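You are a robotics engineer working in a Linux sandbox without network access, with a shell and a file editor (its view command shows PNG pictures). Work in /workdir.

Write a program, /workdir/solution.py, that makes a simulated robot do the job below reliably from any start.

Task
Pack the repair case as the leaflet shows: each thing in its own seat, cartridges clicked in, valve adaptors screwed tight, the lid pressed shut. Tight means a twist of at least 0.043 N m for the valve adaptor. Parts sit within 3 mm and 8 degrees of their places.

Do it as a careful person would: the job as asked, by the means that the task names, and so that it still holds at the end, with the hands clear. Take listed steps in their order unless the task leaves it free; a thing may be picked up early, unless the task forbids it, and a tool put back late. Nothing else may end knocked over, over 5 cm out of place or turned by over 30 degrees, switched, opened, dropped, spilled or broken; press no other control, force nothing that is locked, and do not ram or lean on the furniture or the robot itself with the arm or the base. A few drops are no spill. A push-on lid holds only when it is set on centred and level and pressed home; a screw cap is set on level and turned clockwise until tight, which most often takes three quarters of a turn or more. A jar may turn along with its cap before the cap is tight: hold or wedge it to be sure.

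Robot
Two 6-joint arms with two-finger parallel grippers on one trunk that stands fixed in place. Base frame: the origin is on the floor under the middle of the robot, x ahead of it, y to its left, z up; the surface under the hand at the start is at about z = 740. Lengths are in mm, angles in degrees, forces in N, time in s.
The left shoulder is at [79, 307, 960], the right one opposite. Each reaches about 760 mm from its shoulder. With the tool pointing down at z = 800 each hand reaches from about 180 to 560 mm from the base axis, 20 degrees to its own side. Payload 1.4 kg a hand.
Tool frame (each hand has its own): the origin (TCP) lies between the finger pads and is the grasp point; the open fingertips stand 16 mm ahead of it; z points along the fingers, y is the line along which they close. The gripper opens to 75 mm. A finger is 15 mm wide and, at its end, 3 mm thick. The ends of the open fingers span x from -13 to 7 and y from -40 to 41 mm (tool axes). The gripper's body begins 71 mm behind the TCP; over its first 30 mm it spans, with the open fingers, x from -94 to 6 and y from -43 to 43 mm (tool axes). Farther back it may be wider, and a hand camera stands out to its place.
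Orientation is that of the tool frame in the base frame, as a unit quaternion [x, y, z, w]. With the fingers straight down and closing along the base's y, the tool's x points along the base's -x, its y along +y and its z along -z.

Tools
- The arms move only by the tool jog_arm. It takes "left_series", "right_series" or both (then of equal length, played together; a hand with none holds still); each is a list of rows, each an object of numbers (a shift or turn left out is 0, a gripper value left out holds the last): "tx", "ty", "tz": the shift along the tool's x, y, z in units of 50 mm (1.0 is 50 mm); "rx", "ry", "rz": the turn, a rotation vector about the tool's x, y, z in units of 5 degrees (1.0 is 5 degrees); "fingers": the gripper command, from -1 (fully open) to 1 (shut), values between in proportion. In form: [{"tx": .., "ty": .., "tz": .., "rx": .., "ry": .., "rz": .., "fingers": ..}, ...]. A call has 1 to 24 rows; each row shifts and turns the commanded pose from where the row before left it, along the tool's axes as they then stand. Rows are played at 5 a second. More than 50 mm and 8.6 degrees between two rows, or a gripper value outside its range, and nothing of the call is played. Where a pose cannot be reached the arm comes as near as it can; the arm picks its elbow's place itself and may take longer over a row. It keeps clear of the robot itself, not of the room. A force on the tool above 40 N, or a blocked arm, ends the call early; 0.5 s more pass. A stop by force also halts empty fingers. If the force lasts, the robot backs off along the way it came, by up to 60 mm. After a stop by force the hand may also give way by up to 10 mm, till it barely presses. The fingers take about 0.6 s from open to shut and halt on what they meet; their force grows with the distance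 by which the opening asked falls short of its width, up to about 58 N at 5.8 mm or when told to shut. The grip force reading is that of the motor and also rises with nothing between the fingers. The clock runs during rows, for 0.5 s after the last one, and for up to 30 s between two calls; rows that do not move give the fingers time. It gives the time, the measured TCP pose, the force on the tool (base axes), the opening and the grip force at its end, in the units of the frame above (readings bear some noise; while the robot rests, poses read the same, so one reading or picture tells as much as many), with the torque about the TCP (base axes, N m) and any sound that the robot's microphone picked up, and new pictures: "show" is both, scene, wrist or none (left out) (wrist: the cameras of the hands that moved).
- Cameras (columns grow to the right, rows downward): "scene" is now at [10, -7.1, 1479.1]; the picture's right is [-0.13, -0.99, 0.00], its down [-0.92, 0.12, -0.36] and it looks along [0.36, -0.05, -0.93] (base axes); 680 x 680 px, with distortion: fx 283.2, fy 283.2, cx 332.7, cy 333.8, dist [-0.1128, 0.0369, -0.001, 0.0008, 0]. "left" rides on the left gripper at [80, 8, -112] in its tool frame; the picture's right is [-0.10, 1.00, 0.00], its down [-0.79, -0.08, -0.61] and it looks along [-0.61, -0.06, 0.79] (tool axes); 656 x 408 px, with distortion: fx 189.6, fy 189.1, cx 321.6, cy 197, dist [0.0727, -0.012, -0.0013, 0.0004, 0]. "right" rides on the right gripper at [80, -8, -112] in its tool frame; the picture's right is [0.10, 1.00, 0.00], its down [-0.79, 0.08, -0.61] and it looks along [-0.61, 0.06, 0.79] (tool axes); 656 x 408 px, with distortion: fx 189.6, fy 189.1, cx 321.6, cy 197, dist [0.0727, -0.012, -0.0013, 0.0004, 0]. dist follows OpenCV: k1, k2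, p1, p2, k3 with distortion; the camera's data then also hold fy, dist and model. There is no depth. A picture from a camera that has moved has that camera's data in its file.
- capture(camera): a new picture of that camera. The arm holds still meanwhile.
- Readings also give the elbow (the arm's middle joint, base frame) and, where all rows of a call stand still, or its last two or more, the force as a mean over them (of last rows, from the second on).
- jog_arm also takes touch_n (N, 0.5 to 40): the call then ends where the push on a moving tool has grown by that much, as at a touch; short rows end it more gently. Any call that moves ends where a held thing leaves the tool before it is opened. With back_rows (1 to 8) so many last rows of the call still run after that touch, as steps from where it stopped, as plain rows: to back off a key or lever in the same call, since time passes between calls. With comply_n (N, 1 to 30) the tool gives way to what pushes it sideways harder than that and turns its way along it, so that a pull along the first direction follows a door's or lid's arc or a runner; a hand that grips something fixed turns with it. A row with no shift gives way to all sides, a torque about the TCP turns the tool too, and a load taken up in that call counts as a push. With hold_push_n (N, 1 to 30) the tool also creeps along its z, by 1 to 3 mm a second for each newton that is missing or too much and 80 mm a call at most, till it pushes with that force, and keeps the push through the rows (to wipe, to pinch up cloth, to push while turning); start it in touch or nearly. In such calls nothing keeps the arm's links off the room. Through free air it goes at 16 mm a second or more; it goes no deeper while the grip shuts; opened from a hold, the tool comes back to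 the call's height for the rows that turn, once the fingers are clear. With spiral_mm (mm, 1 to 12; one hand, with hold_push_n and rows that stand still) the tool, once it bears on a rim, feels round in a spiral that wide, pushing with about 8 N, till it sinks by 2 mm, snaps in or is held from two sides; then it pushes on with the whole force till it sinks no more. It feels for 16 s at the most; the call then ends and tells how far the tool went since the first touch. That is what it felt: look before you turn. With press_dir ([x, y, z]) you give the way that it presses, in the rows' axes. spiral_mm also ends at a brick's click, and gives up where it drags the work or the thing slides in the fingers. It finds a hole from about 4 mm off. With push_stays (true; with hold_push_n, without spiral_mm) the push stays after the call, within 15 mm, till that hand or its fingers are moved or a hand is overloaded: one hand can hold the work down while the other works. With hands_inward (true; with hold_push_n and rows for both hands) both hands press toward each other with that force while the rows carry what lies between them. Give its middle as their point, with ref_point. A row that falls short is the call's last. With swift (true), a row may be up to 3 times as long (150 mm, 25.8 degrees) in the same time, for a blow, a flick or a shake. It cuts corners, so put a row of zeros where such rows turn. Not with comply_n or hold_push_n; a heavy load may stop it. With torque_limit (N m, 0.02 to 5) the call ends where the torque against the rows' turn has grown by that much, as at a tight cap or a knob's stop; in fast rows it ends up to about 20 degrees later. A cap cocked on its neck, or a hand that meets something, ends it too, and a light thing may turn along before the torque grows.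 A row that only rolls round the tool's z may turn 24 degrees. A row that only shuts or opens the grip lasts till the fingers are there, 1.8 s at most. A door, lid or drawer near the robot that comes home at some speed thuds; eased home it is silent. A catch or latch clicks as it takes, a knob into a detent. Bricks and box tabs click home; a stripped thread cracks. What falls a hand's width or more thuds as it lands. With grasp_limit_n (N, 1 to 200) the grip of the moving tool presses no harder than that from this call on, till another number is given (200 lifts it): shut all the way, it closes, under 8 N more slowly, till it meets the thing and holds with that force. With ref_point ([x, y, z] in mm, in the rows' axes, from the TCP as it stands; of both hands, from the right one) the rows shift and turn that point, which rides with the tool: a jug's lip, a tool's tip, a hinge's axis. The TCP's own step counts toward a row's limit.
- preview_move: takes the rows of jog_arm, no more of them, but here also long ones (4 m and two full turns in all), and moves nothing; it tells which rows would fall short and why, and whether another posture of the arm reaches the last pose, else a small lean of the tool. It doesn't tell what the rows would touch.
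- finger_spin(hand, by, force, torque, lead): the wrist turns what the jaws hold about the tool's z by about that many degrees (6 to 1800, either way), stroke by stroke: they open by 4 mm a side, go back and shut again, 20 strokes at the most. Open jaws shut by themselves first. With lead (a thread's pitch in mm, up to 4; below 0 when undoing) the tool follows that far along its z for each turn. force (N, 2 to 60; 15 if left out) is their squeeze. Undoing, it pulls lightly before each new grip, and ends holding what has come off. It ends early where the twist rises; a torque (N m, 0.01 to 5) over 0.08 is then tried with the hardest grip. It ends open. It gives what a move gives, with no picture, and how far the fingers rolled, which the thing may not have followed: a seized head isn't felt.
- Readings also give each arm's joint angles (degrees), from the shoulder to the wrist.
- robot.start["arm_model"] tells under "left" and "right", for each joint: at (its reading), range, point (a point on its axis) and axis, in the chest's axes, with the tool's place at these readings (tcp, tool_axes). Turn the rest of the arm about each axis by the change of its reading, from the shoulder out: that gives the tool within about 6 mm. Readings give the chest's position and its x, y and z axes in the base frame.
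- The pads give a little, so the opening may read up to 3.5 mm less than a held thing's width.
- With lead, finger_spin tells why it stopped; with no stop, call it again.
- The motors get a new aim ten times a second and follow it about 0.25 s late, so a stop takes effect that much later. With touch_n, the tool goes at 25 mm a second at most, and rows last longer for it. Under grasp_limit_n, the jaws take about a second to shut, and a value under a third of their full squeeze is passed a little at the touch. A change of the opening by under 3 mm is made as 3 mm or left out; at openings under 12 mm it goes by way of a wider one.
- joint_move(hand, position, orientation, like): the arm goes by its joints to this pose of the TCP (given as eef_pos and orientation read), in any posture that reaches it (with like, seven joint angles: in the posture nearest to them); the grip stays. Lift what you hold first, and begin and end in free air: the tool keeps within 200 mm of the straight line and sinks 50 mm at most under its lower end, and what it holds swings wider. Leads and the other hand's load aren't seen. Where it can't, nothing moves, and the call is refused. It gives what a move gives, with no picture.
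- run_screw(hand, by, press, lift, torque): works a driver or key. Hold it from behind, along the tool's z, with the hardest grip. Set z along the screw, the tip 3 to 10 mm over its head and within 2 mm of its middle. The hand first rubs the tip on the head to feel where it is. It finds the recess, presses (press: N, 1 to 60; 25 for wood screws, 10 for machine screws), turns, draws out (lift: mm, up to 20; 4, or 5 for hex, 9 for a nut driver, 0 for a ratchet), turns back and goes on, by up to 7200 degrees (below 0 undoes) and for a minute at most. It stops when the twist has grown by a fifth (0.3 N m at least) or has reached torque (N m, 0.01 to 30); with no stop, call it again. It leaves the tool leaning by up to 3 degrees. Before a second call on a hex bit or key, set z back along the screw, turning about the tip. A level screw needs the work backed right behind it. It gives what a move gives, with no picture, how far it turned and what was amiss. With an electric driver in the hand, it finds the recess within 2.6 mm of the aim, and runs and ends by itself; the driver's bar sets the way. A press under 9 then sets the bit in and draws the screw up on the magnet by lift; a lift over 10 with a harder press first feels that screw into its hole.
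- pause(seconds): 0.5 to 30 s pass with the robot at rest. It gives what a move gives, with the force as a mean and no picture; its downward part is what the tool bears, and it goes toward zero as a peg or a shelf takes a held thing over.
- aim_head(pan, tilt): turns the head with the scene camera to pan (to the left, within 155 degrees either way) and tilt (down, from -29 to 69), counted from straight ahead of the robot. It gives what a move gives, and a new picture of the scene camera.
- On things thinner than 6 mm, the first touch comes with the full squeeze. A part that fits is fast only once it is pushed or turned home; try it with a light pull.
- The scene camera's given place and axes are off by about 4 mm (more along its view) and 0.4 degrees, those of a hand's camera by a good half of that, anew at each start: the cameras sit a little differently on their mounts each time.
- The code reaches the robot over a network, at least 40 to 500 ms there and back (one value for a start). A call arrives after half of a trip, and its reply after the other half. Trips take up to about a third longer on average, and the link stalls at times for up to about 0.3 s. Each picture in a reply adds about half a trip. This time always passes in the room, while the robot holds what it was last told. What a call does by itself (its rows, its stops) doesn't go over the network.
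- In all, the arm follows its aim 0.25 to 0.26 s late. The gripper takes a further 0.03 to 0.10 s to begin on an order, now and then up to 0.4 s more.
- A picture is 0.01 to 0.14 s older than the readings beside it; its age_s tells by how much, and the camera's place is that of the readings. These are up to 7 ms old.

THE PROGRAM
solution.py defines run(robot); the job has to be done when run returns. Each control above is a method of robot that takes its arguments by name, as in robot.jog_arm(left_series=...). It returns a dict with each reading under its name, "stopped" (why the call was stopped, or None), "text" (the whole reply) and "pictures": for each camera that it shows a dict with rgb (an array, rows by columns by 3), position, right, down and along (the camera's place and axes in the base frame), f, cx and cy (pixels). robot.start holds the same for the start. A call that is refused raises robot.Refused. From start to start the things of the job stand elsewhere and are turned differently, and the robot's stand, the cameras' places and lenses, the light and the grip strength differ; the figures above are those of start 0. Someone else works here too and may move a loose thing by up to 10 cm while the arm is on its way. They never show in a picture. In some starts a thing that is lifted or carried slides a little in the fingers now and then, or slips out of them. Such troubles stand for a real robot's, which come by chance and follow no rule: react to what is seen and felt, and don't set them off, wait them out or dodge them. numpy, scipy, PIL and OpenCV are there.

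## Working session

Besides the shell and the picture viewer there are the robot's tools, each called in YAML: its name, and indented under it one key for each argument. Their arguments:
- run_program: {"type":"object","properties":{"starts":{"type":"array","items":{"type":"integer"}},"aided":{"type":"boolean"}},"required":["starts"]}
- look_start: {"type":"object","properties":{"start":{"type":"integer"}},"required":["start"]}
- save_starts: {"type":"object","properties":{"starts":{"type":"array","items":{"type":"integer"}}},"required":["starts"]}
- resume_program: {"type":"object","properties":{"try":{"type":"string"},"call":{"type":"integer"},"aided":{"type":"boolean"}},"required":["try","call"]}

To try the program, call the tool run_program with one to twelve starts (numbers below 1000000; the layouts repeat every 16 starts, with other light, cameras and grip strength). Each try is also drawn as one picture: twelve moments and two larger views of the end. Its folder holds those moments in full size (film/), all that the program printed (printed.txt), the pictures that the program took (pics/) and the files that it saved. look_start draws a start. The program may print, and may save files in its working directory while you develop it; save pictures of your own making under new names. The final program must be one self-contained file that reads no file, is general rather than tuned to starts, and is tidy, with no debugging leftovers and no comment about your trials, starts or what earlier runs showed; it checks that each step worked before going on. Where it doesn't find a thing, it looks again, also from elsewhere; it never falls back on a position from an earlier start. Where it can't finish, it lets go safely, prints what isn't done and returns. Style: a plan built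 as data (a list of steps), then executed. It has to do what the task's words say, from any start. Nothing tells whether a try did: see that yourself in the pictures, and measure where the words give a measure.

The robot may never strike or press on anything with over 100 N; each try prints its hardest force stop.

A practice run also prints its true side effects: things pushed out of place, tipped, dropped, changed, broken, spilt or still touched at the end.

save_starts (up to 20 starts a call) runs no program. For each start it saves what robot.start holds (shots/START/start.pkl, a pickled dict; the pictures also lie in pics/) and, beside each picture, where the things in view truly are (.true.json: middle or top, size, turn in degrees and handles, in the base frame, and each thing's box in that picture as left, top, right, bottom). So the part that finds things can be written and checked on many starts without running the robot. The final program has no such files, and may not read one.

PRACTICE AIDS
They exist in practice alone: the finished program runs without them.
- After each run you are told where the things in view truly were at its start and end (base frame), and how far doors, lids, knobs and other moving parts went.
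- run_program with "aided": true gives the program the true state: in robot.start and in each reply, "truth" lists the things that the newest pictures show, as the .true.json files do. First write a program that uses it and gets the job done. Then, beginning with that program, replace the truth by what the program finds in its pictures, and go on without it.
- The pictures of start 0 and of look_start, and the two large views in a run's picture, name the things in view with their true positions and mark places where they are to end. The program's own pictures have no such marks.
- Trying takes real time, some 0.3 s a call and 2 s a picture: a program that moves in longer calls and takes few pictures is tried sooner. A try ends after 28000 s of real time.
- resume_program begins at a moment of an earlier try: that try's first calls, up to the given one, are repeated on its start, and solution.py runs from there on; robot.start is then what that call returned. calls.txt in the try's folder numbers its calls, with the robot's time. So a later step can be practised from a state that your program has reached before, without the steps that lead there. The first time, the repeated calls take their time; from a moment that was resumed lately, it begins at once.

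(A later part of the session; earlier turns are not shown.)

```bash
cd /workdir; cat src/a_head.py src/c_kin.py src/h_arm.py
```

```text
"""Pack the touring repair case as its leaflet shows.

The head camera finds the things on the bench. A hand camera then measures each thing, and the
case, by matching a drawing of it to the picture. The joints are steered one by one against their
friction. Lengths are in mm, angles in degrees, and a pose is a 4 x 4 matrix.
"""
import itertools
import math
from dataclasses import dataclass, field

import cv2
import numpy as np
from scipy.optimize import least_squares
from scipy.spatial.transform import Rotation

BENCH_Z = 740.0


class Trouble(Exception):
    """A step did not go as it should."""


# ---------------------------------------------------------------- poses

def pose(place=(0, 0, 0), turn=None):
    result = np.zeros(np.shape(place)[:-1] + (4, 4)) + np.eye(4)
    result[..., :3, 3] = place
    if turn is not None:
        result[..., :3, :3] = turn
    return result


def shift(x=0.0, y=0.0, z=0.0):
    return pose(np.stack(np.broadcast_arrays(x, y, z), -1))


def turn_in_plane(angle, i, j):
    result = np.zeros(np.shape(angle) + (4, 4)) + np.eye(4)
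    c, s = np.cos(np.radians(angle)), np.sin(np.radians(angle))
    result[..., i, i], result[..., i, j], result[..., j, i], result[..., j, j] = c, -s, s, c
    return result


def turn_x(angle):
    return turn_in_plane(angle, 1, 2)


def turn_y(angle):
    return turn_in_plane(angle, 2, 0)


def turn_z(angle):
    return turn_in_plane(angle, 0, 1)


def inverse(frame):
    return np.linalg.inv(frame)


def carry(frame, points):
    """Points in the frame's parent; a stack of frames takes a list of points."""
    turned = np.asarray(points, float) @ np.swapaxes(frame[..., :3, :3], -1, -2)
    return turned + (frame[:3, 3] if frame.ndim == 2 else frame[..., None, :3, 3])


def from_six(six):
    """The pose of a shift and a rotation vector."""
    return pose(six[:3], cv2.Rodrigues(np.radians(np.asarray(six[3:6], float)))[0])


def to_six(frame):
    turn = Rotation.from_matrix(frame[..., :3, :3]).as_rotvec()
    return np.concatenate([frame[..., :3, 3], np.degrees(turn)], -1)


def between(first, second, share):
    """The pose at a share of the straight way from one pose to another."""
    return first @ from_six(to_six(inverse(first) @ second) * share)


def angle_of(y, x):
    return np.degrees(np.arctan2(y, x))


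def yaw_of(frame, axis=0):
    return angle_of(frame[..., 1, axis], frame[..., 0, axis])


def lean_of(frame):
    """How far the z axis stands from upright."""
    return np.degrees(np.arccos(np.clip(frame[..., 2, 2], -1, 1)))


def wrapped(angle, period=360.0):
    return (angle + period / 2) % period - period / 2


def norm(vectors):
    return np.linalg.norm(vectors, axis=-1)


# ---------------------------------------------------------------- the arms' build

SIGNS = {"left": -1, "right": 1}
JOINT_RANGE = np.array([[-148, -88, 16, -88, 2, -118], [173, 118, 175, 88, 178, 118]], float)
UPPER_ARM, FOREARM, WRIST_LINK = 264.0, (-60.0, 0.0, 245.0), 74.0
TCP_FROM_WRIST = np.array([44.0, 0.0, 166.3])
DOWN = turn_y(180)


def arm_base(side):
    return np.array([60.0, -300.0 * SIGNS[side], 960.0])


def elbow_pose(side, joints):
    turned = pose(arm_base(side)) @ turn_z(SIGNS[side] * joints[..., 0])
    return turned @ shift(20) @ turn_y(joints[..., 1]) @ shift(z=UPPER_ARM)


def tool_pose(side, joints):
    sign = SIGNS[side]
    wrist = elbow_pose(side, joints) @ turn_y(joints[..., 2]) @ pose(FOREARM) @ turn_y(joints[..., 3])
    hand = shift(z=WRIST_LINK) @ turn_x(sign * (joints[..., 4] - 90)) @ turn_z(sign * joints[..., 5])
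    return wrist @ hand @ pose(TCP_FROM_WRIST)


def joints_for(side, tool):
    """The joint angles for tool poses. A pose that is too far off gets a straight elbow."""
    sign = SIGNS[side]
    x, y, z = np.moveaxis((tool @ pose(-TCP_FROM_WRIST))[..., :3, 3] - arm_base(side), -1, 0)
    heading = angle_of(y, x)
    seen = turn_z(-heading) @ tool
    pitch = angle_of(seen[..., 0, 2], seen[..., 2, 2]) % 360
    swing = -np.degrees(np.arcsin(np.clip(seen[..., 1, 2], -1, 1)))
    roll = yaw_of(turn_x(-swing) @ turn_y(-pitch) @ seen)
    out = np.hypot(x, y) - 20 - WRIST_LINK * np.sin(np.radians(pitch))
    up = z - WRIST_LINK * np.cos(np.radians(pitch))
    forearm = norm(FOREARM)
    bend = np.arccos(np.clip((out ** 2 + up ** 2 - UPPER_ARM ** 2 - forearm ** 2) / (2 * UPPER_ARM * forearm), -1, 1))
    shoulder = angle_of(out, up) - angle_of(forearm * np.sin(bend), UPPER_ARM + forearm * np.cos(bend))
    elbow = np.degrees(bend) - angle_of(FOREARM[0], FOREARM[2])
    return np.stack([sign * heading, shoulder, elbow, pitch - shoulder - elbow, 90 + sign * swing, sign * roll], -1)


def joint_room(joints):
    """How far the nearest joint is from an end of its range."""
    return np.minimum(joints - JOINT_RANGE[0], JOINT_RANGE[1] - joints).min(-1)


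def leverage(side, joints, point=(0, 0, 0)):
    """How a point of the tool shifts, and how the tool turns, for a degree of each joint: a 6 x 6 matrix."""
    here, nudged = (tool_pose(side, angles) @ pose(point) for angles in (joints, joints + 0.01 * np.eye(6)))
    return np.hstack([nudged[:, :3, 3] - here[:3, 3], to_six(nudged @ inverse(here))[:, 3:]]).T / 0.01


def read_joints(side, reply):
    """The joint readings, with their rounding undone by the places of the tool and the elbow."""
    def places(angles):
        return np.concatenate([tool_pose(side, angles)[..., :3, 3], elbow_pose(side, angles)[..., :3, 3]], -1)

    joints = np.delete(np.array(reply[side + "_joint angles"], float), 2)
    slope = (places(joints + 0.01 * np.eye(6)) - places(joints)).T / 0.01
    miss = np.concatenate([reply[side + "_eef_pos"], reply[side + "_elbow"]]) - places(joints)
    weighted = slope.T * [100, 100, 100, 9, 9, 0]
    return joints + np.linalg.solve(weighted @ slope + 800 * np.eye(6), weighted @ miss)


# ---------------------------------------------------------------- the arms

FINGER = loft([(z, back, front, 0.3, thick) for z, back, front, thick in (
    (15, -5.3, 2, 1.1), (12.5, -7.2, 6.8, 2), (3.9, -15.2, 5.5, 4.8), (-9, -24, 5, 7.2),
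    (-26, -35, 6, 12.8), (-46, -50, 6, 21.6), (-59, -59, 7, 24))], (50, 50, 50), 8)
PALM = joined([box((-94, 12), (-64, 64), (-104, -57), BLACK, 12), box((-80, -6), (-36, 36), (-190, -104), BLACK, 12)])
FULL_OPENING = 75.0
SHOULDER, ROLL = 1, 5
TRAIL = np.array([0.45, 1.7, 0.9, 0.8, 0.8, 0.92])
KICK_GAIN = np.array([1.5, 1.5, 1.5, 2.7, 2.8, 2.6])
USUAL_PLAY = np.array([0.25, 0.0, 0.0, 0.2, 0.2, 0.1])
STIFFNESS = np.array([80.0, 80.0, 80.0, 10.0, 10.0, 10.0])


def fingers_mesh(opening):
    one = FINGER.moved(shift(y=opening / 2))
    return joined([one, one.moved(np.diag([1.0, -1, 1, 1]))])


class Arm:
    """One arm. `joints` are its true angles as far as they are known; `motors` are the readings it was told to reach."""

    def __init__(self, robot, side):
        self.robot, self.side = robot, side
        self.offsets, self.slack, self.play = np.zeros(6), np.zeros(6), USUAL_PLAY
        self.chest, self.frame, self.local_frames = np.eye(4), np.eye(4), []
        self.load, self.parked = None, False
        self.readings = read_joints(side, robot.start)
        self.motors, self.in_step = self.readings, False
        self.mount = inverse(tool_pose(side, self.readings)) @ Picture(robot.start["pictures"][side]).camera
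        self.trail = {1: TRAIL, -1: TRAIL}
        self.note(robot.start)

    @property
    def joints(self):
        return self.readings + self.slack + self.offsets

    @property
    def tool(self):
        return self.tool_at(self.joints)

    @property
    def tip_height(self):
        return lowest(self.tool, finger_spots(self.opening))

    def tool_at(self, joints):
        return self.frame @ tool_pose(self.side, joints)

    def solve(self, tools):
        return joints_for(self.side, inverse(self.frame) @ tools)

    def correct(self, change):
        """Take in that the hand, hereabouts, truly is elsewhere by a change of pose."""
        self.frame = change @ self.frame
        self.local_frames.insert(0, (self.tool[:2, 3], self.frame))

    def recall_frame(self, place):
        """Use the correction that was last made near a place, if there is one."""
        self.frame = next((frame for spot, frame in self.local_frames if norm(spot - place[:2]) < 110), self.chest)

    def note(self, reply):
        readings = read_joints(self.side, reply)
        self.slack = np.clip(self.slack + self.readings - readings, -self.play / 2, self.play / 2)
        self.readings, self.opening, self.reply = readings, reply[self.side + "_width"], reply
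        return reply

    def call(self, control, **arguments):
        try:
            return self.note(getattr(self.robot, control)(**arguments))
        except self.robot.Refused as refusal:
            raise Trouble(f"the robot refused {control}: {refusal}") from refusal

    def lose_step(self):
        self.motors, self.in_step = self.readings, False

    def regain_step(self):
        """Give the motors a known aim again. The hand has to be in free air."""
        if not self.in_step:
            angles = np.clip(self.readings, JOINT_RANGE[0] + 1, JOINT_RANGE[1] - 1)
            aim = tool_pose(self.side, angles)
            self.call("joint_move", hand=self.side, position=aim[:3, 3].tolist(), like=np.insert(angles, 2, 0).tolist(),
                      orientation=Rotation.from_matrix(aim[:3, :3]).as_quat().tolist())
            self.motors, self.in_step = angles, True

    def jog(self, rows, **options):
        reply = self.call("jog_arm", **{self.side + "_series": rows}, **options)
        if reply["stopped"] or any(words in reply["text"] for words in ("out of reach", "would meet")):
            self.lose_step()
            return False
        return True

    def send(self, aims, moving=True):
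        """Take the aim of the moving joints through true angles, one set a row. Tells whether all were played."""
        aims = np.where(moving, np.clip(np.asarray(aims) - self.offsets, *JOINT_RANGE), self.motors)
        aim, rows = tool_pose(self.side, self.motors), []
        for target in tool_pose(self.side, aims):
            whole = to_six(inverse(aim) @ target)
            for left in range(math.ceil(max(norm(whole[:3]) / 48, norm(whole[3:]) / 8.3, 0.1)), 0, -1):
                step = to_six(inverse(aim) @ target) / left
                rows.append(dict(zip(("tx", "ty", "tz", "rx", "ry", "rz"), (step / [50, 50, 50, 5, 5, 5]).tolist())))
                aim = aim @ from_six(step)
        self.motors = aims[-1]
        return all(self.jog(rows[first:first + 24]) for first in range(0, len(rows), 24))

    def relax(self):
        """Stop pushing against whatever is touched."""
        self.send([self.joints - self.slack])

    def friction(self, joints, ways):
        """How far the aim has to run ahead of joints that move the given ways. The shoulder's friction grows with the reach."""
        lead = np.where(ways > 0, self.trail[1], self.trail[-1])
        lead[..., SHOULDER] *= norm((tool_pose(self.side, joints) @ [-44, 0, -120, 1])[..., :2] - arm_base(self.side)[:2]) / 440
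        return lead

    def learn(self, ways, short):
        for way, trail in self.trail.items():
            self.trail[way] = np.clip(trail + 0.35 * np.clip(short, -0.9, 0.9) * (ways == way), 0.3 * TRAIL, 2 * TRAIL)

    def bend(self, joints, point, force):
        """How far the aim has to lie beyond the joints for a point of the tool to push with a force, in the base frame's axes."""
        return leverage(self.side, joints, point)[:3].T @ force * np.degrees(1) ** 2 / 1000 / STIFFNESS

    def follow(self, path, firmly=False, bends=0.0):
        """Move the joints along a path with the aim ahead by their friction, then let the aim rest on its end.

        Firmly, the shoulder ends with a push of some newtons on what may be in the way.
        """
        path = np.asarray(path)
        steps = np.diff(np.vstack([self.joints, path]), axis=0)
        ways = np.sign(steps) * (np.abs(steps) > 0.004)
        ends, lead = path + ways * self.play / 2, ways * self.friction(path, ways) + bends
        last = ends[-1] + lead[-1] * (1 + firmly * np.eye(6)[SHOULDER])
        if not self.send([*(ends + lead), last, last, ends[-1]], ways.any(0)):
            return False
        if not firmly and not np.any(bends):
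            moved = np.abs(steps[-5:].sum(0)) > 0.5
            self.learn(ways[-1] * moved, (path[-1] - self.joints) * ways[-1] * 0.7)
        return True

    def glide(self, goal, pace=4.0, bearing=None):
        """Move the tool straight to a pose, by about `pace` mm a row, if need be bearing on something with a point and a force."""
        start = self.tool
        whole = to_six(inverse(start) @ goal)
        count = max(5, math.ceil(max(norm(whole[:3]), 4 * norm(whole[3:])) / pace))
        shares = np.linspace(0, 1, count + 1)[1:]
        path = self.solve(np.array([between(start, goal, share * (1.6 - 0.6 * share)) for share in shares]))
        return self.follow(path, bends=np.array([self.bend(joints, *bearing) for joints in path]) if bearing else 0.0)

    def nudge(self, change):
        """Turn some joints by a little, each with a short kick that frees it from its friction."""
        def kick(size):
            return np.minimum(KICK_GAIN * size, size + 1.6)

        ways, before = np.sign(change), self.readings
        wanted = np.abs(change + self.slack + ways * self.play / 2)
        self.send(before + self.offsets + ways * [self.friction(before, ways) + 0.22 + kick(wanted), wanted], ways != 0)
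        self.learn(ways, kick(wanted) - kick(ways * (self.readings - before)))

    def change_to(self, point, goal, yaw=None):
        """The turns of the shoulder and the wrist that bring a point of the tool to a place, and the tool to a heading."""
        change, count = np.zeros(6), 3 if yaw is None else 4
        used, wanted = [SHOULDER, 3, 4, ROLL][:count], [0, 1, 2, 5][:count]
        for _ in range(3):
            tool = self.tool_at(self.joints + change)
            miss = np.append(goal - carry(tool, point), wrapped((yaw or 0) - yaw_of(tool, 1)))[:count]
            slope = leverage(self.side, self.joints + change, point)[np.ix_(wanted, used)]
            change[used] += np.linalg.solve(slope.T @ slope + 0.02 * np.eye(count), slope.T @ miss)
        return change

    def trim(self, point, goal, yaw=None, aside=0.3, high=np.inf):
        """Set the wrist so that the shoulder alone would take a point of the tool to a place; the shoulder
        follows if the point is farther than `high` from it. Returns how far aside it was aimed at first."""
        levers, misses = norm(leverage(self.side, self.joints, point)[:3].T), []
        margins = np.array([np.inf, high / levers[SHOULDER], np.inf, aside / levers[3], aside / levers[4], 0.7 * aside])
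        for _ in range(8):
            change = self.change_to(point, goal, yaw)
            misses.append(norm((change * np.maximum(levers, 1))[3:]))
            change = np.clip(change, -3, 3) * (np.abs(change) > margins)
            if not change.any():
                break
            self.nudge(change)
        return misses[0]

    def sink(self, point, gap, depth=0.0, firmly=False):
        """Lower a point of the tool by `gap` with the shoulder alone, then straight on by `depth`."""
        slope = leverage(self.side, self.joints, point)
        first, second = np.eye(6)[SHOULDER] * -gap / slope[2, SHOULDER], np.zeros(6)
        second[[SHOULDER, 3, 4]] = np.linalg.solve(slope[:3, [SHOULDER, 3, 4]], [0, 0, -depth])
        second *= np.abs(second) > 0.15
        shares = np.linspace(0, 1, 5)[1:, None]
        return self.follow(self.joints + np.vstack([first * shares] + [first + second * shares] * bool(depth)), firmly)

    def raised(self, tool, gap):
        """The pose from which the shoulder alone lowers the tool by `gap`, to the given pose."""
        joints = self.solve(tool)
        return self.tool_at(joints + np.eye(6)[SHOULDER] * gap / leverage(self.side, joints)[2, SHOULDER])

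    def touch_down(self, point, gap):
        """Lower a point of the tool till the hand rests on something, about `gap` below. Tells whether it does."""
        for stroke in (max(gap, 0) + 4, 10, 10):
            before = carry(self.tool, point)[2]
            self.sink(point, stroke, firmly=True)
            if before - carry(self.tool, point)[2] < stroke - 1:
                self.relax()
                return True
        return False

    def press(self, point, force, rows=4):
        """Push down with a point of the tool and let off again. Tells whether something snapped."""
        bend = self.bend(self.joints, point, [0, 0, -force])
        self.send(self.joints - self.slack + np.outer(np.minimum(np.arange(1, rows + 3) / rows, 1), bend))
        told, start = self.reply["text"], self.joints - self.slack
        self.send([start + bend / 2, start, start])
        return "snap" in told or "click" in told

    def open_to(self, opening):
        self.jog([{"fingers": float(np.clip(1 - 2 * opening / FULL_OPENING, -1, 1))}])

    def shut(self, force):
        self.jog([{"fingers": 1.0}] + [{"tx": 0.0}] * 3, grasp_limit_n=force)

    def look(self, with_fingers=False):
        """A picture from the hand's camera, with the hand itself blanked out."""
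        self.jog([{"tx": 0.0}], show="wrist")
        picture = Picture(self.reply["pictures"][self.side])
        picture.camera = self.tool @ self.mount
        parts = [PALM] if with_fingers else [PALM, fingers_mesh(self.opening)]
        return picture.without([part.moved(self.tool) for part in parts], 1)
```

```bash
cd /workdir; cat src/k_grasp.py src/k_reach.py src/l_bench.py
```

```text
# ---------------------------------------------------------------- choosing grasps

PINCH = np.array([-1.0, 0.0, 7.5])
TILT_STEP = 7.5
RELAY_COST = 6.0
HOVER = 42.0


def grasps_of(kind):
    """Tool poses in a thing's frame, in rows of growing tilt, and what each costs."""
    steps = 18 if kind.topples else 7
    along, side = np.array(kind.holds).T[..., None]
    tilt = TILT_STEP * np.arange(-steps, steps + 1)
    grasps = shift(along) @ turn_z(side) @ turn_y(-tilt) @ DOWN @ pose(-PINCH)
    tips = carry(grasps, FINGER_SPOTS)[..., 2].min(-1)
    height = np.where(np.abs(tilt) < 55, kind.tips - tips, kind.tips + 5)
    return shift(z=height) @ grasps, np.abs(along) / 12 + 2 * (side == 90) + 0 * tilt


def grounded(tools, opening, ledge):
    """Tool poses raised or lowered till the fingertips touch the bench, or a ledge over it."""
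    return shift(z=ledge - lowest(tools, finger_spots(opening))) @ tools


def rated(arm, tools, opening, terrain, leeway=0.0):
    """How awkward tool poses are for an arm, for rough and for fine work: infinite where it does not get there or meets something.

    A stretched arm trembles.
    """
    cost = np.full((2, *tools.shape[:-2]), np.inf)
    fit = (tools[..., 2, 2] < -0.6) & (np.abs(tools[..., 2, 1]) < 0.2)
    slack = np.minimum(*(joint_room(arm.solve(shift(z=z) @ tools[fit])) for z in (0, HOVER))) + leeway
    fit[fit], slack = slack > 3.5, slack[slack > 3.5]
    body, elbow = terrain.room(carry(tools[fit], BODY_SPOTS)) + leeway, arm.solve(tools[fit])[:, 2]
    opening = np.broadcast_to(opening, fit.shape)[fit]
    snug, wide = (terrain.room(carry(tools[fit], finger_spots(opening + more)), tight=True) + 0.5 for more in (0, 8))
    rough = lean_of(tools[fit] @ DOWN) / 12 + 16 / slack + 25 / np.maximum(body, 2) + 1.5 * (wide < 0) - np.minimum(snug, 0)
    rough = np.where((body > 2) & (snug > -1.5 - 3 * leeway), rough + (np.maximum(52 - elbow, 0) / 12) ** 2, np.inf)
    cost[:, fit] = rough, rough + (np.maximum(62 - elbow, 0) / 6) ** 2
    return cost


def seat_costs(arm, kind, place, grasps, terrain, leeway=0.0):
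    """How awkward it is to hold a thing in its seat, for each of its spins."""
    tools = place @ turn_z(np.reshape(kind.spins, (-1,) + (1,) * (grasps.ndim - 2))) @ grasps
    lean = lean_of(tools @ DOWN)
    cost = rated(arm, tools, kind.width_for(grasps) + 5, terrain, leeway)[1] + (lean / 14) ** 2
    return np.where((kind is ADAPTOR) & (lean > 1 + 2 * leeway), np.inf, cost)


def seating_costs(arms, kind, place, terrain):
    """How awkward each grasp is for each arm at a seat."""
    return np.array([seat_costs(arm, kind, place, grasps_of(kind)[0], terrain).min(0) for arm in arms])


@dataclass
class Move:
    """Where an arm takes a thing and, unless it goes straight to its seat, where the tool sets it down and how it then rests."""
    cost: float
    arm: Arm
    take: np.ndarray
    leave: np.ndarray = None
    rest: np.ndarray = None


def plan_move(arms, thing, place, seating, terrain, spots, shunned=(), aside=False):
    """The next move on the cheapest way of a thing to its seat, by way of free spots if need be or if it is to go aside."""
    kind = thing.kind
    grasps, grasp_cost = grasps_of(kind)
    spins, widths = turn_z(np.reshape(kind.spins, (-1, 1, 1))), kind.width_for(grasps)

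    def table(arm, rest):
        tools = grounded(rest @ spins @ grasps, kind.width, kind.ledge)
        cost = rated(arm, tools, widths + 12, terrain) + grasp_cost
        for other, tool in shunned:
            apart = to_six(inverse(tool) @ tools.reshape(-1, 4, 4)).reshape(*cost.shape[1:], 6)
            cost += 7 * (other is arm) * (norm(apart[..., :3]) < 30) * (norm(apart[..., 3:]) < 25)
        return cost.min(1), cost.argmin(1)

    def tables(rest):
        return map(np.array, zip(*(table(arm, rest) for arm in arms)))

    onward = np.stack([np.full_like(seating, np.inf), seating], 1)
    taking, take_spins = tables(thing.pose)
    rests = [shift(*spot, BENCH_Z) @ turn_z(yaw) @ rest for spot in spots for way, rest in enumerate(kind.rests())
             for yaw in range(0, 360 // (2 if len(kind.spins) == 2 else 1), 30 if way or kind.spins != ROUND else 360)]
    if rests and (aside or (taking + onward).min() > seating.min() + RELAY_COST + 3):
        costs, rest_spins = map(np.array, zip(*map(tables, rests)))
        leans = np.arange(-2, 3) if kind is ADAPTOR else np.arange(-1, 2) if kind.topples else np.arange(1)
        tilts = np.clip(np.arange(costs.shape[-1])[:, None] + leans, 0, costs.shape[-1] - 1)
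        detour = np.array([norm(rest[:2, 3] - thing.pose[:2, 3]) + norm(rest[:2, 3] - place[:2, 3]) for rest in rests]) / 400
        leaving = costs[:, :, 0][..., tilts] + 0.8 * np.abs(leans) + RELAY_COST + detour[:, None, None, None, None]
        for _ in range(3):
            by_way = leaving + (costs + onward).min((1, 2, 3, 4))[:, None, None, None, None]
            onward[:, 0] = by_way.min((0, 4))
    total = taking + onward + np.reshape([0, np.inf if aside else 0], (2, 1, 1))
    if np.isinf(total.min()):
        return None
    which, direct, hold, tilt = best = np.unravel_index(total.argmin(), total.shape)
    move = Move(total[best], arms[which], thing.pose @ spins[take_spins[best], 0, 0] @ grasps[hold, tilt])
    if not direct:
        rest, lean = np.unravel_index(by_way[:, which, hold, tilt].argmin(), (len(rests), len(leans)))
        tilt, move.rest = tilts[tilt, lean], rests[rest]
        move.leave = move.rest @ spins[rest_spins[rest, which, 0, hold, tilt], 0, 0] @ grasps[hold, tilt]
    return move


# ---------------------------------------------------------------- bringing things within reach

CASE_SPOTS = spots_on(CASE_SHELL.only(CASE_SHELL.normals[:, 2] > 0.5), 16) - [0, 0, 8]
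RIM_SPOTS = CASE_SPOTS[(np.abs(CASE_SPOTS[:, :2]) > np.subtract(CASE_HALF, 8)).any(1)]
SCREW_TIPS = 15.5


def reaches(points):
    """How far points are from each arm's base."""
    return np.array([norm(points[..., :2] - arm_base(side)[:2]) for side in SIGNS])


def place_for_case(bench):
    """Where the case serves the arms best, counting what it takes to drag it there."""
    here = np.append(bench.case[:2, 3], yaw_of(bench.case))
    steps = np.vstack([np.zeros(3), np.mgrid[260:600:15, -360:361:15, -24:25:12].reshape(3, -1).T - here * [1, 1, 0]])
    x, y, yaw = np.moveaxis(here + np.linspace(0.2, 1, 5)[:, None, None] * steps, -1, 0)
    ways = shift(x, y, BENCH_Z) @ turn_z(yaw)
    sound = cv2.erode(np.uint8(bench.firm & (bench.fixtures == 0)), disc(6))
    cost = np.where(on_map(sound, carry(ways[-1], RIM_SPOTS)).all(1), 5 + norm(steps * [1, 1, 2.5]) / 50, np.inf)
    cost[(on_map(bench.fixtures, carry(ways, RIM_SPOTS[::3])) > 0).any((0, 2))] = np.inf
    for thing in bench.loose():
        inside = np.abs(carry(inverse(ways), spots_on(thing.bulk, 60))[..., :2]) < np.add(CASE_HALF, 20)
        cost += inside.all(3).any((0, 2)) * (40 if thing.kind is LID else 4.5)
    cost[0] = 0
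    for kind in KINDS.values():
        for thing, seat in zip(bench.loose(kind), kind.seats[::-1]):
            places = carry(ways[-1], seat[None, :3, 3])[:, 0]
            easy = {ADAPTOR: 425, LID: 480}.get(kind, 450)
            seating = (np.maximum(reaches(places) - easy, 0) / 35) ** 2 + (np.maximum(245 - places[:, 0], 0) / 12) ** 2
            cost += (seating + np.minimum((np.maximum(reaches(thing.centre) - 470, 0) / 60) ** 2, RELAY_COST)[:, None]).min(0)
    return ways[-1, cost.argmin()]


def wall_grasps():
    """Tool poses in the case's frame that pinch its wall."""
    x, y = np.subtract(CASE_HALF, WALL_THICK / 2)
    places = [shift(along, side * y) for side in (-1, 1) for along in range(-120, 121, 20)]
    places += [shift(side * x, along) @ turn_z(90) for side in (-1, 1) for along in range(-60, 61, 20)]
    tools = np.array([place @ turn_z(side) @ turn_y(tilt) @ DOWN @ pose(-PINCH)
                      for place in places for side in (0, 180) for tilt in range(-40, 41, 10)])
    return shift(z=FLOOR + 1.5 - carry(tools, FINGER_SPOTS)[..., 2].min(-1)) @ tools


def plan_drag(arms, bench, goal):
    """An arm, a grasp of the case's wall, and how far toward a goal they get the case."""
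    grasps, terrain, bare = wall_grasps(), bench.terrain(), Terrain(bench.fixtures, [])
    for end in (between(bench.case, goal, share) for share in (1, 0.6, 0.3)):
        costs = np.array([rated(arm, bench.case @ grasps, 13, terrain)[0]
                          + sum(rated(arm, between(bench.case, end, share) @ grasps, 4, bare)[0] for share in (0.5, 1)) / 2
                          for arm in arms])
        if np.isfinite(costs).any():
            which, grasp = np.unravel_index(costs.argmin(), costs.shape)
            return arms[which], grasps[grasp], end
    raise Trouble("no hand can take hold of the case")


@dataclass
class Pull:
    """A fingertip, the tool's pose with it on top of a thing, and the way that it then draws the thing."""
    cost: float
    arm: Arm
    tip: np.ndarray
    tool: np.ndarray
    way: np.ndarray

    def sweep(self, thing):
        """Points that the hand and the thing pass through."""
        points = np.vstack([carry(self.tool, BODY_SPOTS), carry(self.tool, finger_spots(FULL_OPENING)[::3]), spots_on(thing.bulk, 12)])
        return (points + np.linspace(0, 1, 8)[:, None, None] * self.way).reshape(-1, 3)


def plan_pull(arm, bench, thing):
    """The best way for an arm to draw a thing toward its easy reach with one fingertip, or None."""
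    size, base = thing.kind.size, arm_base(arm.side)
    places = carry(thing.pose, np.unique(np.mgrid[-1:2, -1:2, :1].reshape(3, -1).T * 0.26 * size * (size > 60), axis=0) + thing.kind.middle)
    places[:, 2] = BENCH_Z + on_map(Terrain(0 * bench.fixtures, [thing.bulk]).tight, places)
    outward = angle_of(*(thing.centre - base)[1::-1])
    heading, tilt, roll = np.array(list(itertools.product(outward + np.arange(-180, 180, 12), range(0, 77, 4), (-90, 90)))).T
    tips = np.column_stack([0 * roll, np.sign(roll) * (FULL_OPENING / 2 + 2.8), 0 * roll + 11])
    turns = turn_z(heading) @ turn_y(-tilt) @ DOWN @ turn_z(roll)
    tips[:, 1] *= -np.sign(turns[:, 2, 1] * tips[:, 1] + 1e-9)
    tools = pose(places)[:, None] @ turns @ pose(-tips)
    terrain = Terrain(bench.fixtures, [CASE_MESH.moved(bench.case)])
    cost = strain(arm, tools, terrain)
    pulls = []
    for direction, length in itertools.product(range(0, 360, 20), (50, 90, 130)):
        way = turn_z(direction)[:3, 0] * length
        end = thing.centre + way
        awkward = max(norm((end - base)[:2]) - 450, 0) / 12 + max(260 - end[0], 0) / 6
        spots = spots_on(thing.bulk, 12) + np.multiply.outer([0.5, 1], way)[:, None]
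        if awkward < max(norm((thing.centre - base)[:2]) - 450, 0) / 12 + max(260 - thing.centre[0], 0) / 6 - 2 \
                and on_map(bench.firm, spots).all() and not on_map(terrain.tight, spots).any():
            lead = (places - thing.centre)[:, :2] @ way[:2] / length
            skew = (norm((places - thing.centre)[:, :2]) - lead) / 12
            total = cost + skew[:, None] + awkward
            total[np.isfinite(total)] += strain(arm, pose(way) @ tools[np.isfinite(total)], terrain) / 2
            best = np.unravel_index(total.argmin(), total.shape)
            pull = Pull(total[best], arm, tips[best[1]], tools[best], way)
            pull.cost += 4.5 * sum(other is not thing for other in bench.in_the_way(pull.sweep(thing)))
            pulls.append(pull)
    return min((pull for pull in pulls if np.isfinite(pull.cost)), key=lambda pull: pull.cost, default=None)


def strain(arm, tools, terrain):
    """How awkward tool poses are with the fingers wide open, at any lean."""
    joints = arm.solve(tools)
    slack, cost = joint_room(joints), np.full(tools.shape[:-2], np.inf)
    fit = slack > 3
    body = terrain.room(carry(tools[fit], BODY_SPOTS))
    cost[fit] = np.where(body > 4, lean_of(tools[fit] @ DOWN) / 15 + 16 / slack[fit] + 25 / np.maximum(body, 4), np.inf)
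    return cost


def stroke_steps(arm, tools, terrain):
    """For vertical tool poses all round, at growing headings, how many clockwise steps the arm can take from each."""
    fit = np.isfinite(rated(arm, tools, ADAPTOR.width + 9, terrain, 2.5)[0]) & (arm.solve(tools)[:, 2] > 40)
    fit &= joint_room(arm.solve(tools)) > 5
    return np.cumprod([np.roll(fit, step) for step in range(len(tools))], axis=0).sum(0) - 1


# ---------------------------------------------------------------- what is on the bench

FIXTURE_SLOPE = 1.8


class Bench:
    """The case, the things and the fixtures, as they were last seen."""

    def __init__(self):
        self.case, self.things = None, []
        self.fixtures = np.zeros(MAP_SHAPE, np.uint8)
        self.firm, self.beyond = np.zeros(MAP_SHAPE, bool), False
        stamp(self.fixtures, DECK, MAP_CORNER, base=BENCH_Z)
        for side in SIGNS:
            cv2.circle(self.fixtures, (arm_base(side)[:2] - MAP_CORNER).astype(int).tolist(), 112, 255, -1)

    def survey(self, picture):
        """Learn from the head's picture where the case is, where the bench ends, and what tall things stand on it."""
        self.case = find_case(picture)
        if self.case is None:
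            raise Trouble("the case does not show")
        search = Search(picture, [CASE_SHELL.moved(self.case)])
        outline = cv2.convexHull(np.argwhere(search.top)[:, ::-1].astype(np.int32))
        within = cv2.fillConvexPoly(np.zeros(search.top.shape, np.uint8), outline, 1)
        intruding = (cv2.erode(within, disc(8)) > 0) & search.bulky
        heights = FIXTURE_SLOPE * COARSE * cv2.distanceTransform(search.bulky.astype(np.uint8), cv2.DIST_L2, 3)
        heights = np.minimum(heights, 255).astype(np.uint8) * grown(intruding.astype(np.uint8), 6)
        self.fixtures = np.maximum(self.fixtures, cv2.resize(heights, MAP_SHAPE[::-1]))
        self.firm = cv2.resize(search.top.astype(np.uint8), MAP_SHAPE[::-1]) > 0
        self.beyond = grown(np.uint8(search.top), 16) == 0

    def loose(self, kind=None):
        return [thing for thing in self.things if thing.seat is None and kind in (None, thing.kind)]

    def missing(self):
        return [kind for kind in KINDS.values() for _ in kind.seats[sum(thing.kind is kind for thing in self.things):]]

    def search(self, picture, known=()):
        packed = [thing.mesh for thing in self.things if thing.seat is not None]
        return Search(picture, [CASE_SHELL.moved(self.case), *packed], self.beyond).pass_over(known)

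    def update(self, picture):
        """Find the loose things anew in the head's picture. Those at the rim of what it shows stay as they were known."""
        def in_plain_view(thing):
            return sample(plain, [(thing.centre[:2] - MAP_CORNER) / COARSE]).any()

        search = self.search(picture)
        plain = cv2.erode(search.top.astype(np.uint8), disc(4))
        unseen = [thing for thing in self.loose() if not in_plain_view(thing)]
        self.things = [thing for thing in self.things if thing.seat is not None]
        self.things += [find.thing for find in search.things(self.missing()) if find.likeness > 0.88 or in_plain_view(find.thing)]
        self.adopt([Find(thing, thing.kind.mesh) for thing in unseen])

    def adopt(self, finds):
        """Take up the likeliest finds of things that are missing."""
        for find in sorted(finds, key=lambda find: -find.likeness):
            if find.thing.kind in self.missing() and all(norm(other.centre - find.thing.centre) > 24 for other in self.things):
                self.things.append(find.thing)

    def follow_case(self, picture):
        """Find the case anew in the head's picture, unless it shows where it was."""
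        clear = picture.without(self.meshes(*self.loose()), 1)
        found = match(clear, paint_case, picture.view_of(self.case), [8, 8, 0.1, 0.05, 0.05, 3], (2.5, 1.6, 1.0, 0.7))
        case = picture.camera @ found.view if found.score > 0.5 else find_case(picture)
        mark("follow", score=found.score, change=None if case is None else to_six(inverse(self.case) @ case))
        if case is not None:
            self.move_case(case)

    def move_case(self, case):
        for thing in self.things:
            if thing.seat is not None:
                thing.pose = case @ inverse(self.case) @ thing.pose
        self.case = case

    def meshes(self, *but):
        return [thing.mesh for thing in self.things if thing not in but]

    def terrain(self, *but):
        case = [] if self.case is None else [CASE_MESH.moved(self.case)]
        return Terrain(self.fixtures, case + [thing.bulk for thing in self.things if thing not in but])

    def in_the_way(self, points):
        """The loose things that come near some points."""
        def meets(thing):
            return (np.abs(carry(inverse(thing.pose), points) - thing.kind.middle) < thing.kind.size / 2 + 12).all(-1).any()

        return list(filter(meets, self.loose()))

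    def free_spots(self, thing, terrain, toward, kept_free=(), count=10):
        """Places with room to set a thing down, well within reach and spread out."""
        spots = np.mgrid[250:540:20, -560:561:20].reshape(2, -1).T
        radius = thing.kind.size.max() / 2 + 24
        blocked = ((terrain.tight > 0) | ~self.firm).astype(np.uint8)
        for point in kept_free:
            cv2.circle(blocked, (point[:2] - MAP_CORNER).astype(int).tolist(), 8, 1, -1)
        room, reach = on_map(cv2.distanceTransform(1 - blocked, cv2.DIST_L2, 3), spots), reaches(spots)
        cost = (norm(spots - thing.pose[:2, 3]) + norm(spots - toward[:2])) / 4 + np.abs(reach - 380).min(0) / 3
        cost = np.where(room > radius, cost - 2 * np.minimum(room - radius, 30), np.inf)
        chosen = []
        while len(chosen) < count:
            shared = np.where(reach.max(0) < 470, cost, np.inf)
            best = (shared if len(chosen) % 2 and np.isfinite(shared).any() else cost).argmin()
            if np.isinf(cost[best]):
                break
            chosen.append(spots[best])
            cost[norm(spots - spots[best]) < 70] = np.inf
        return chosen
```

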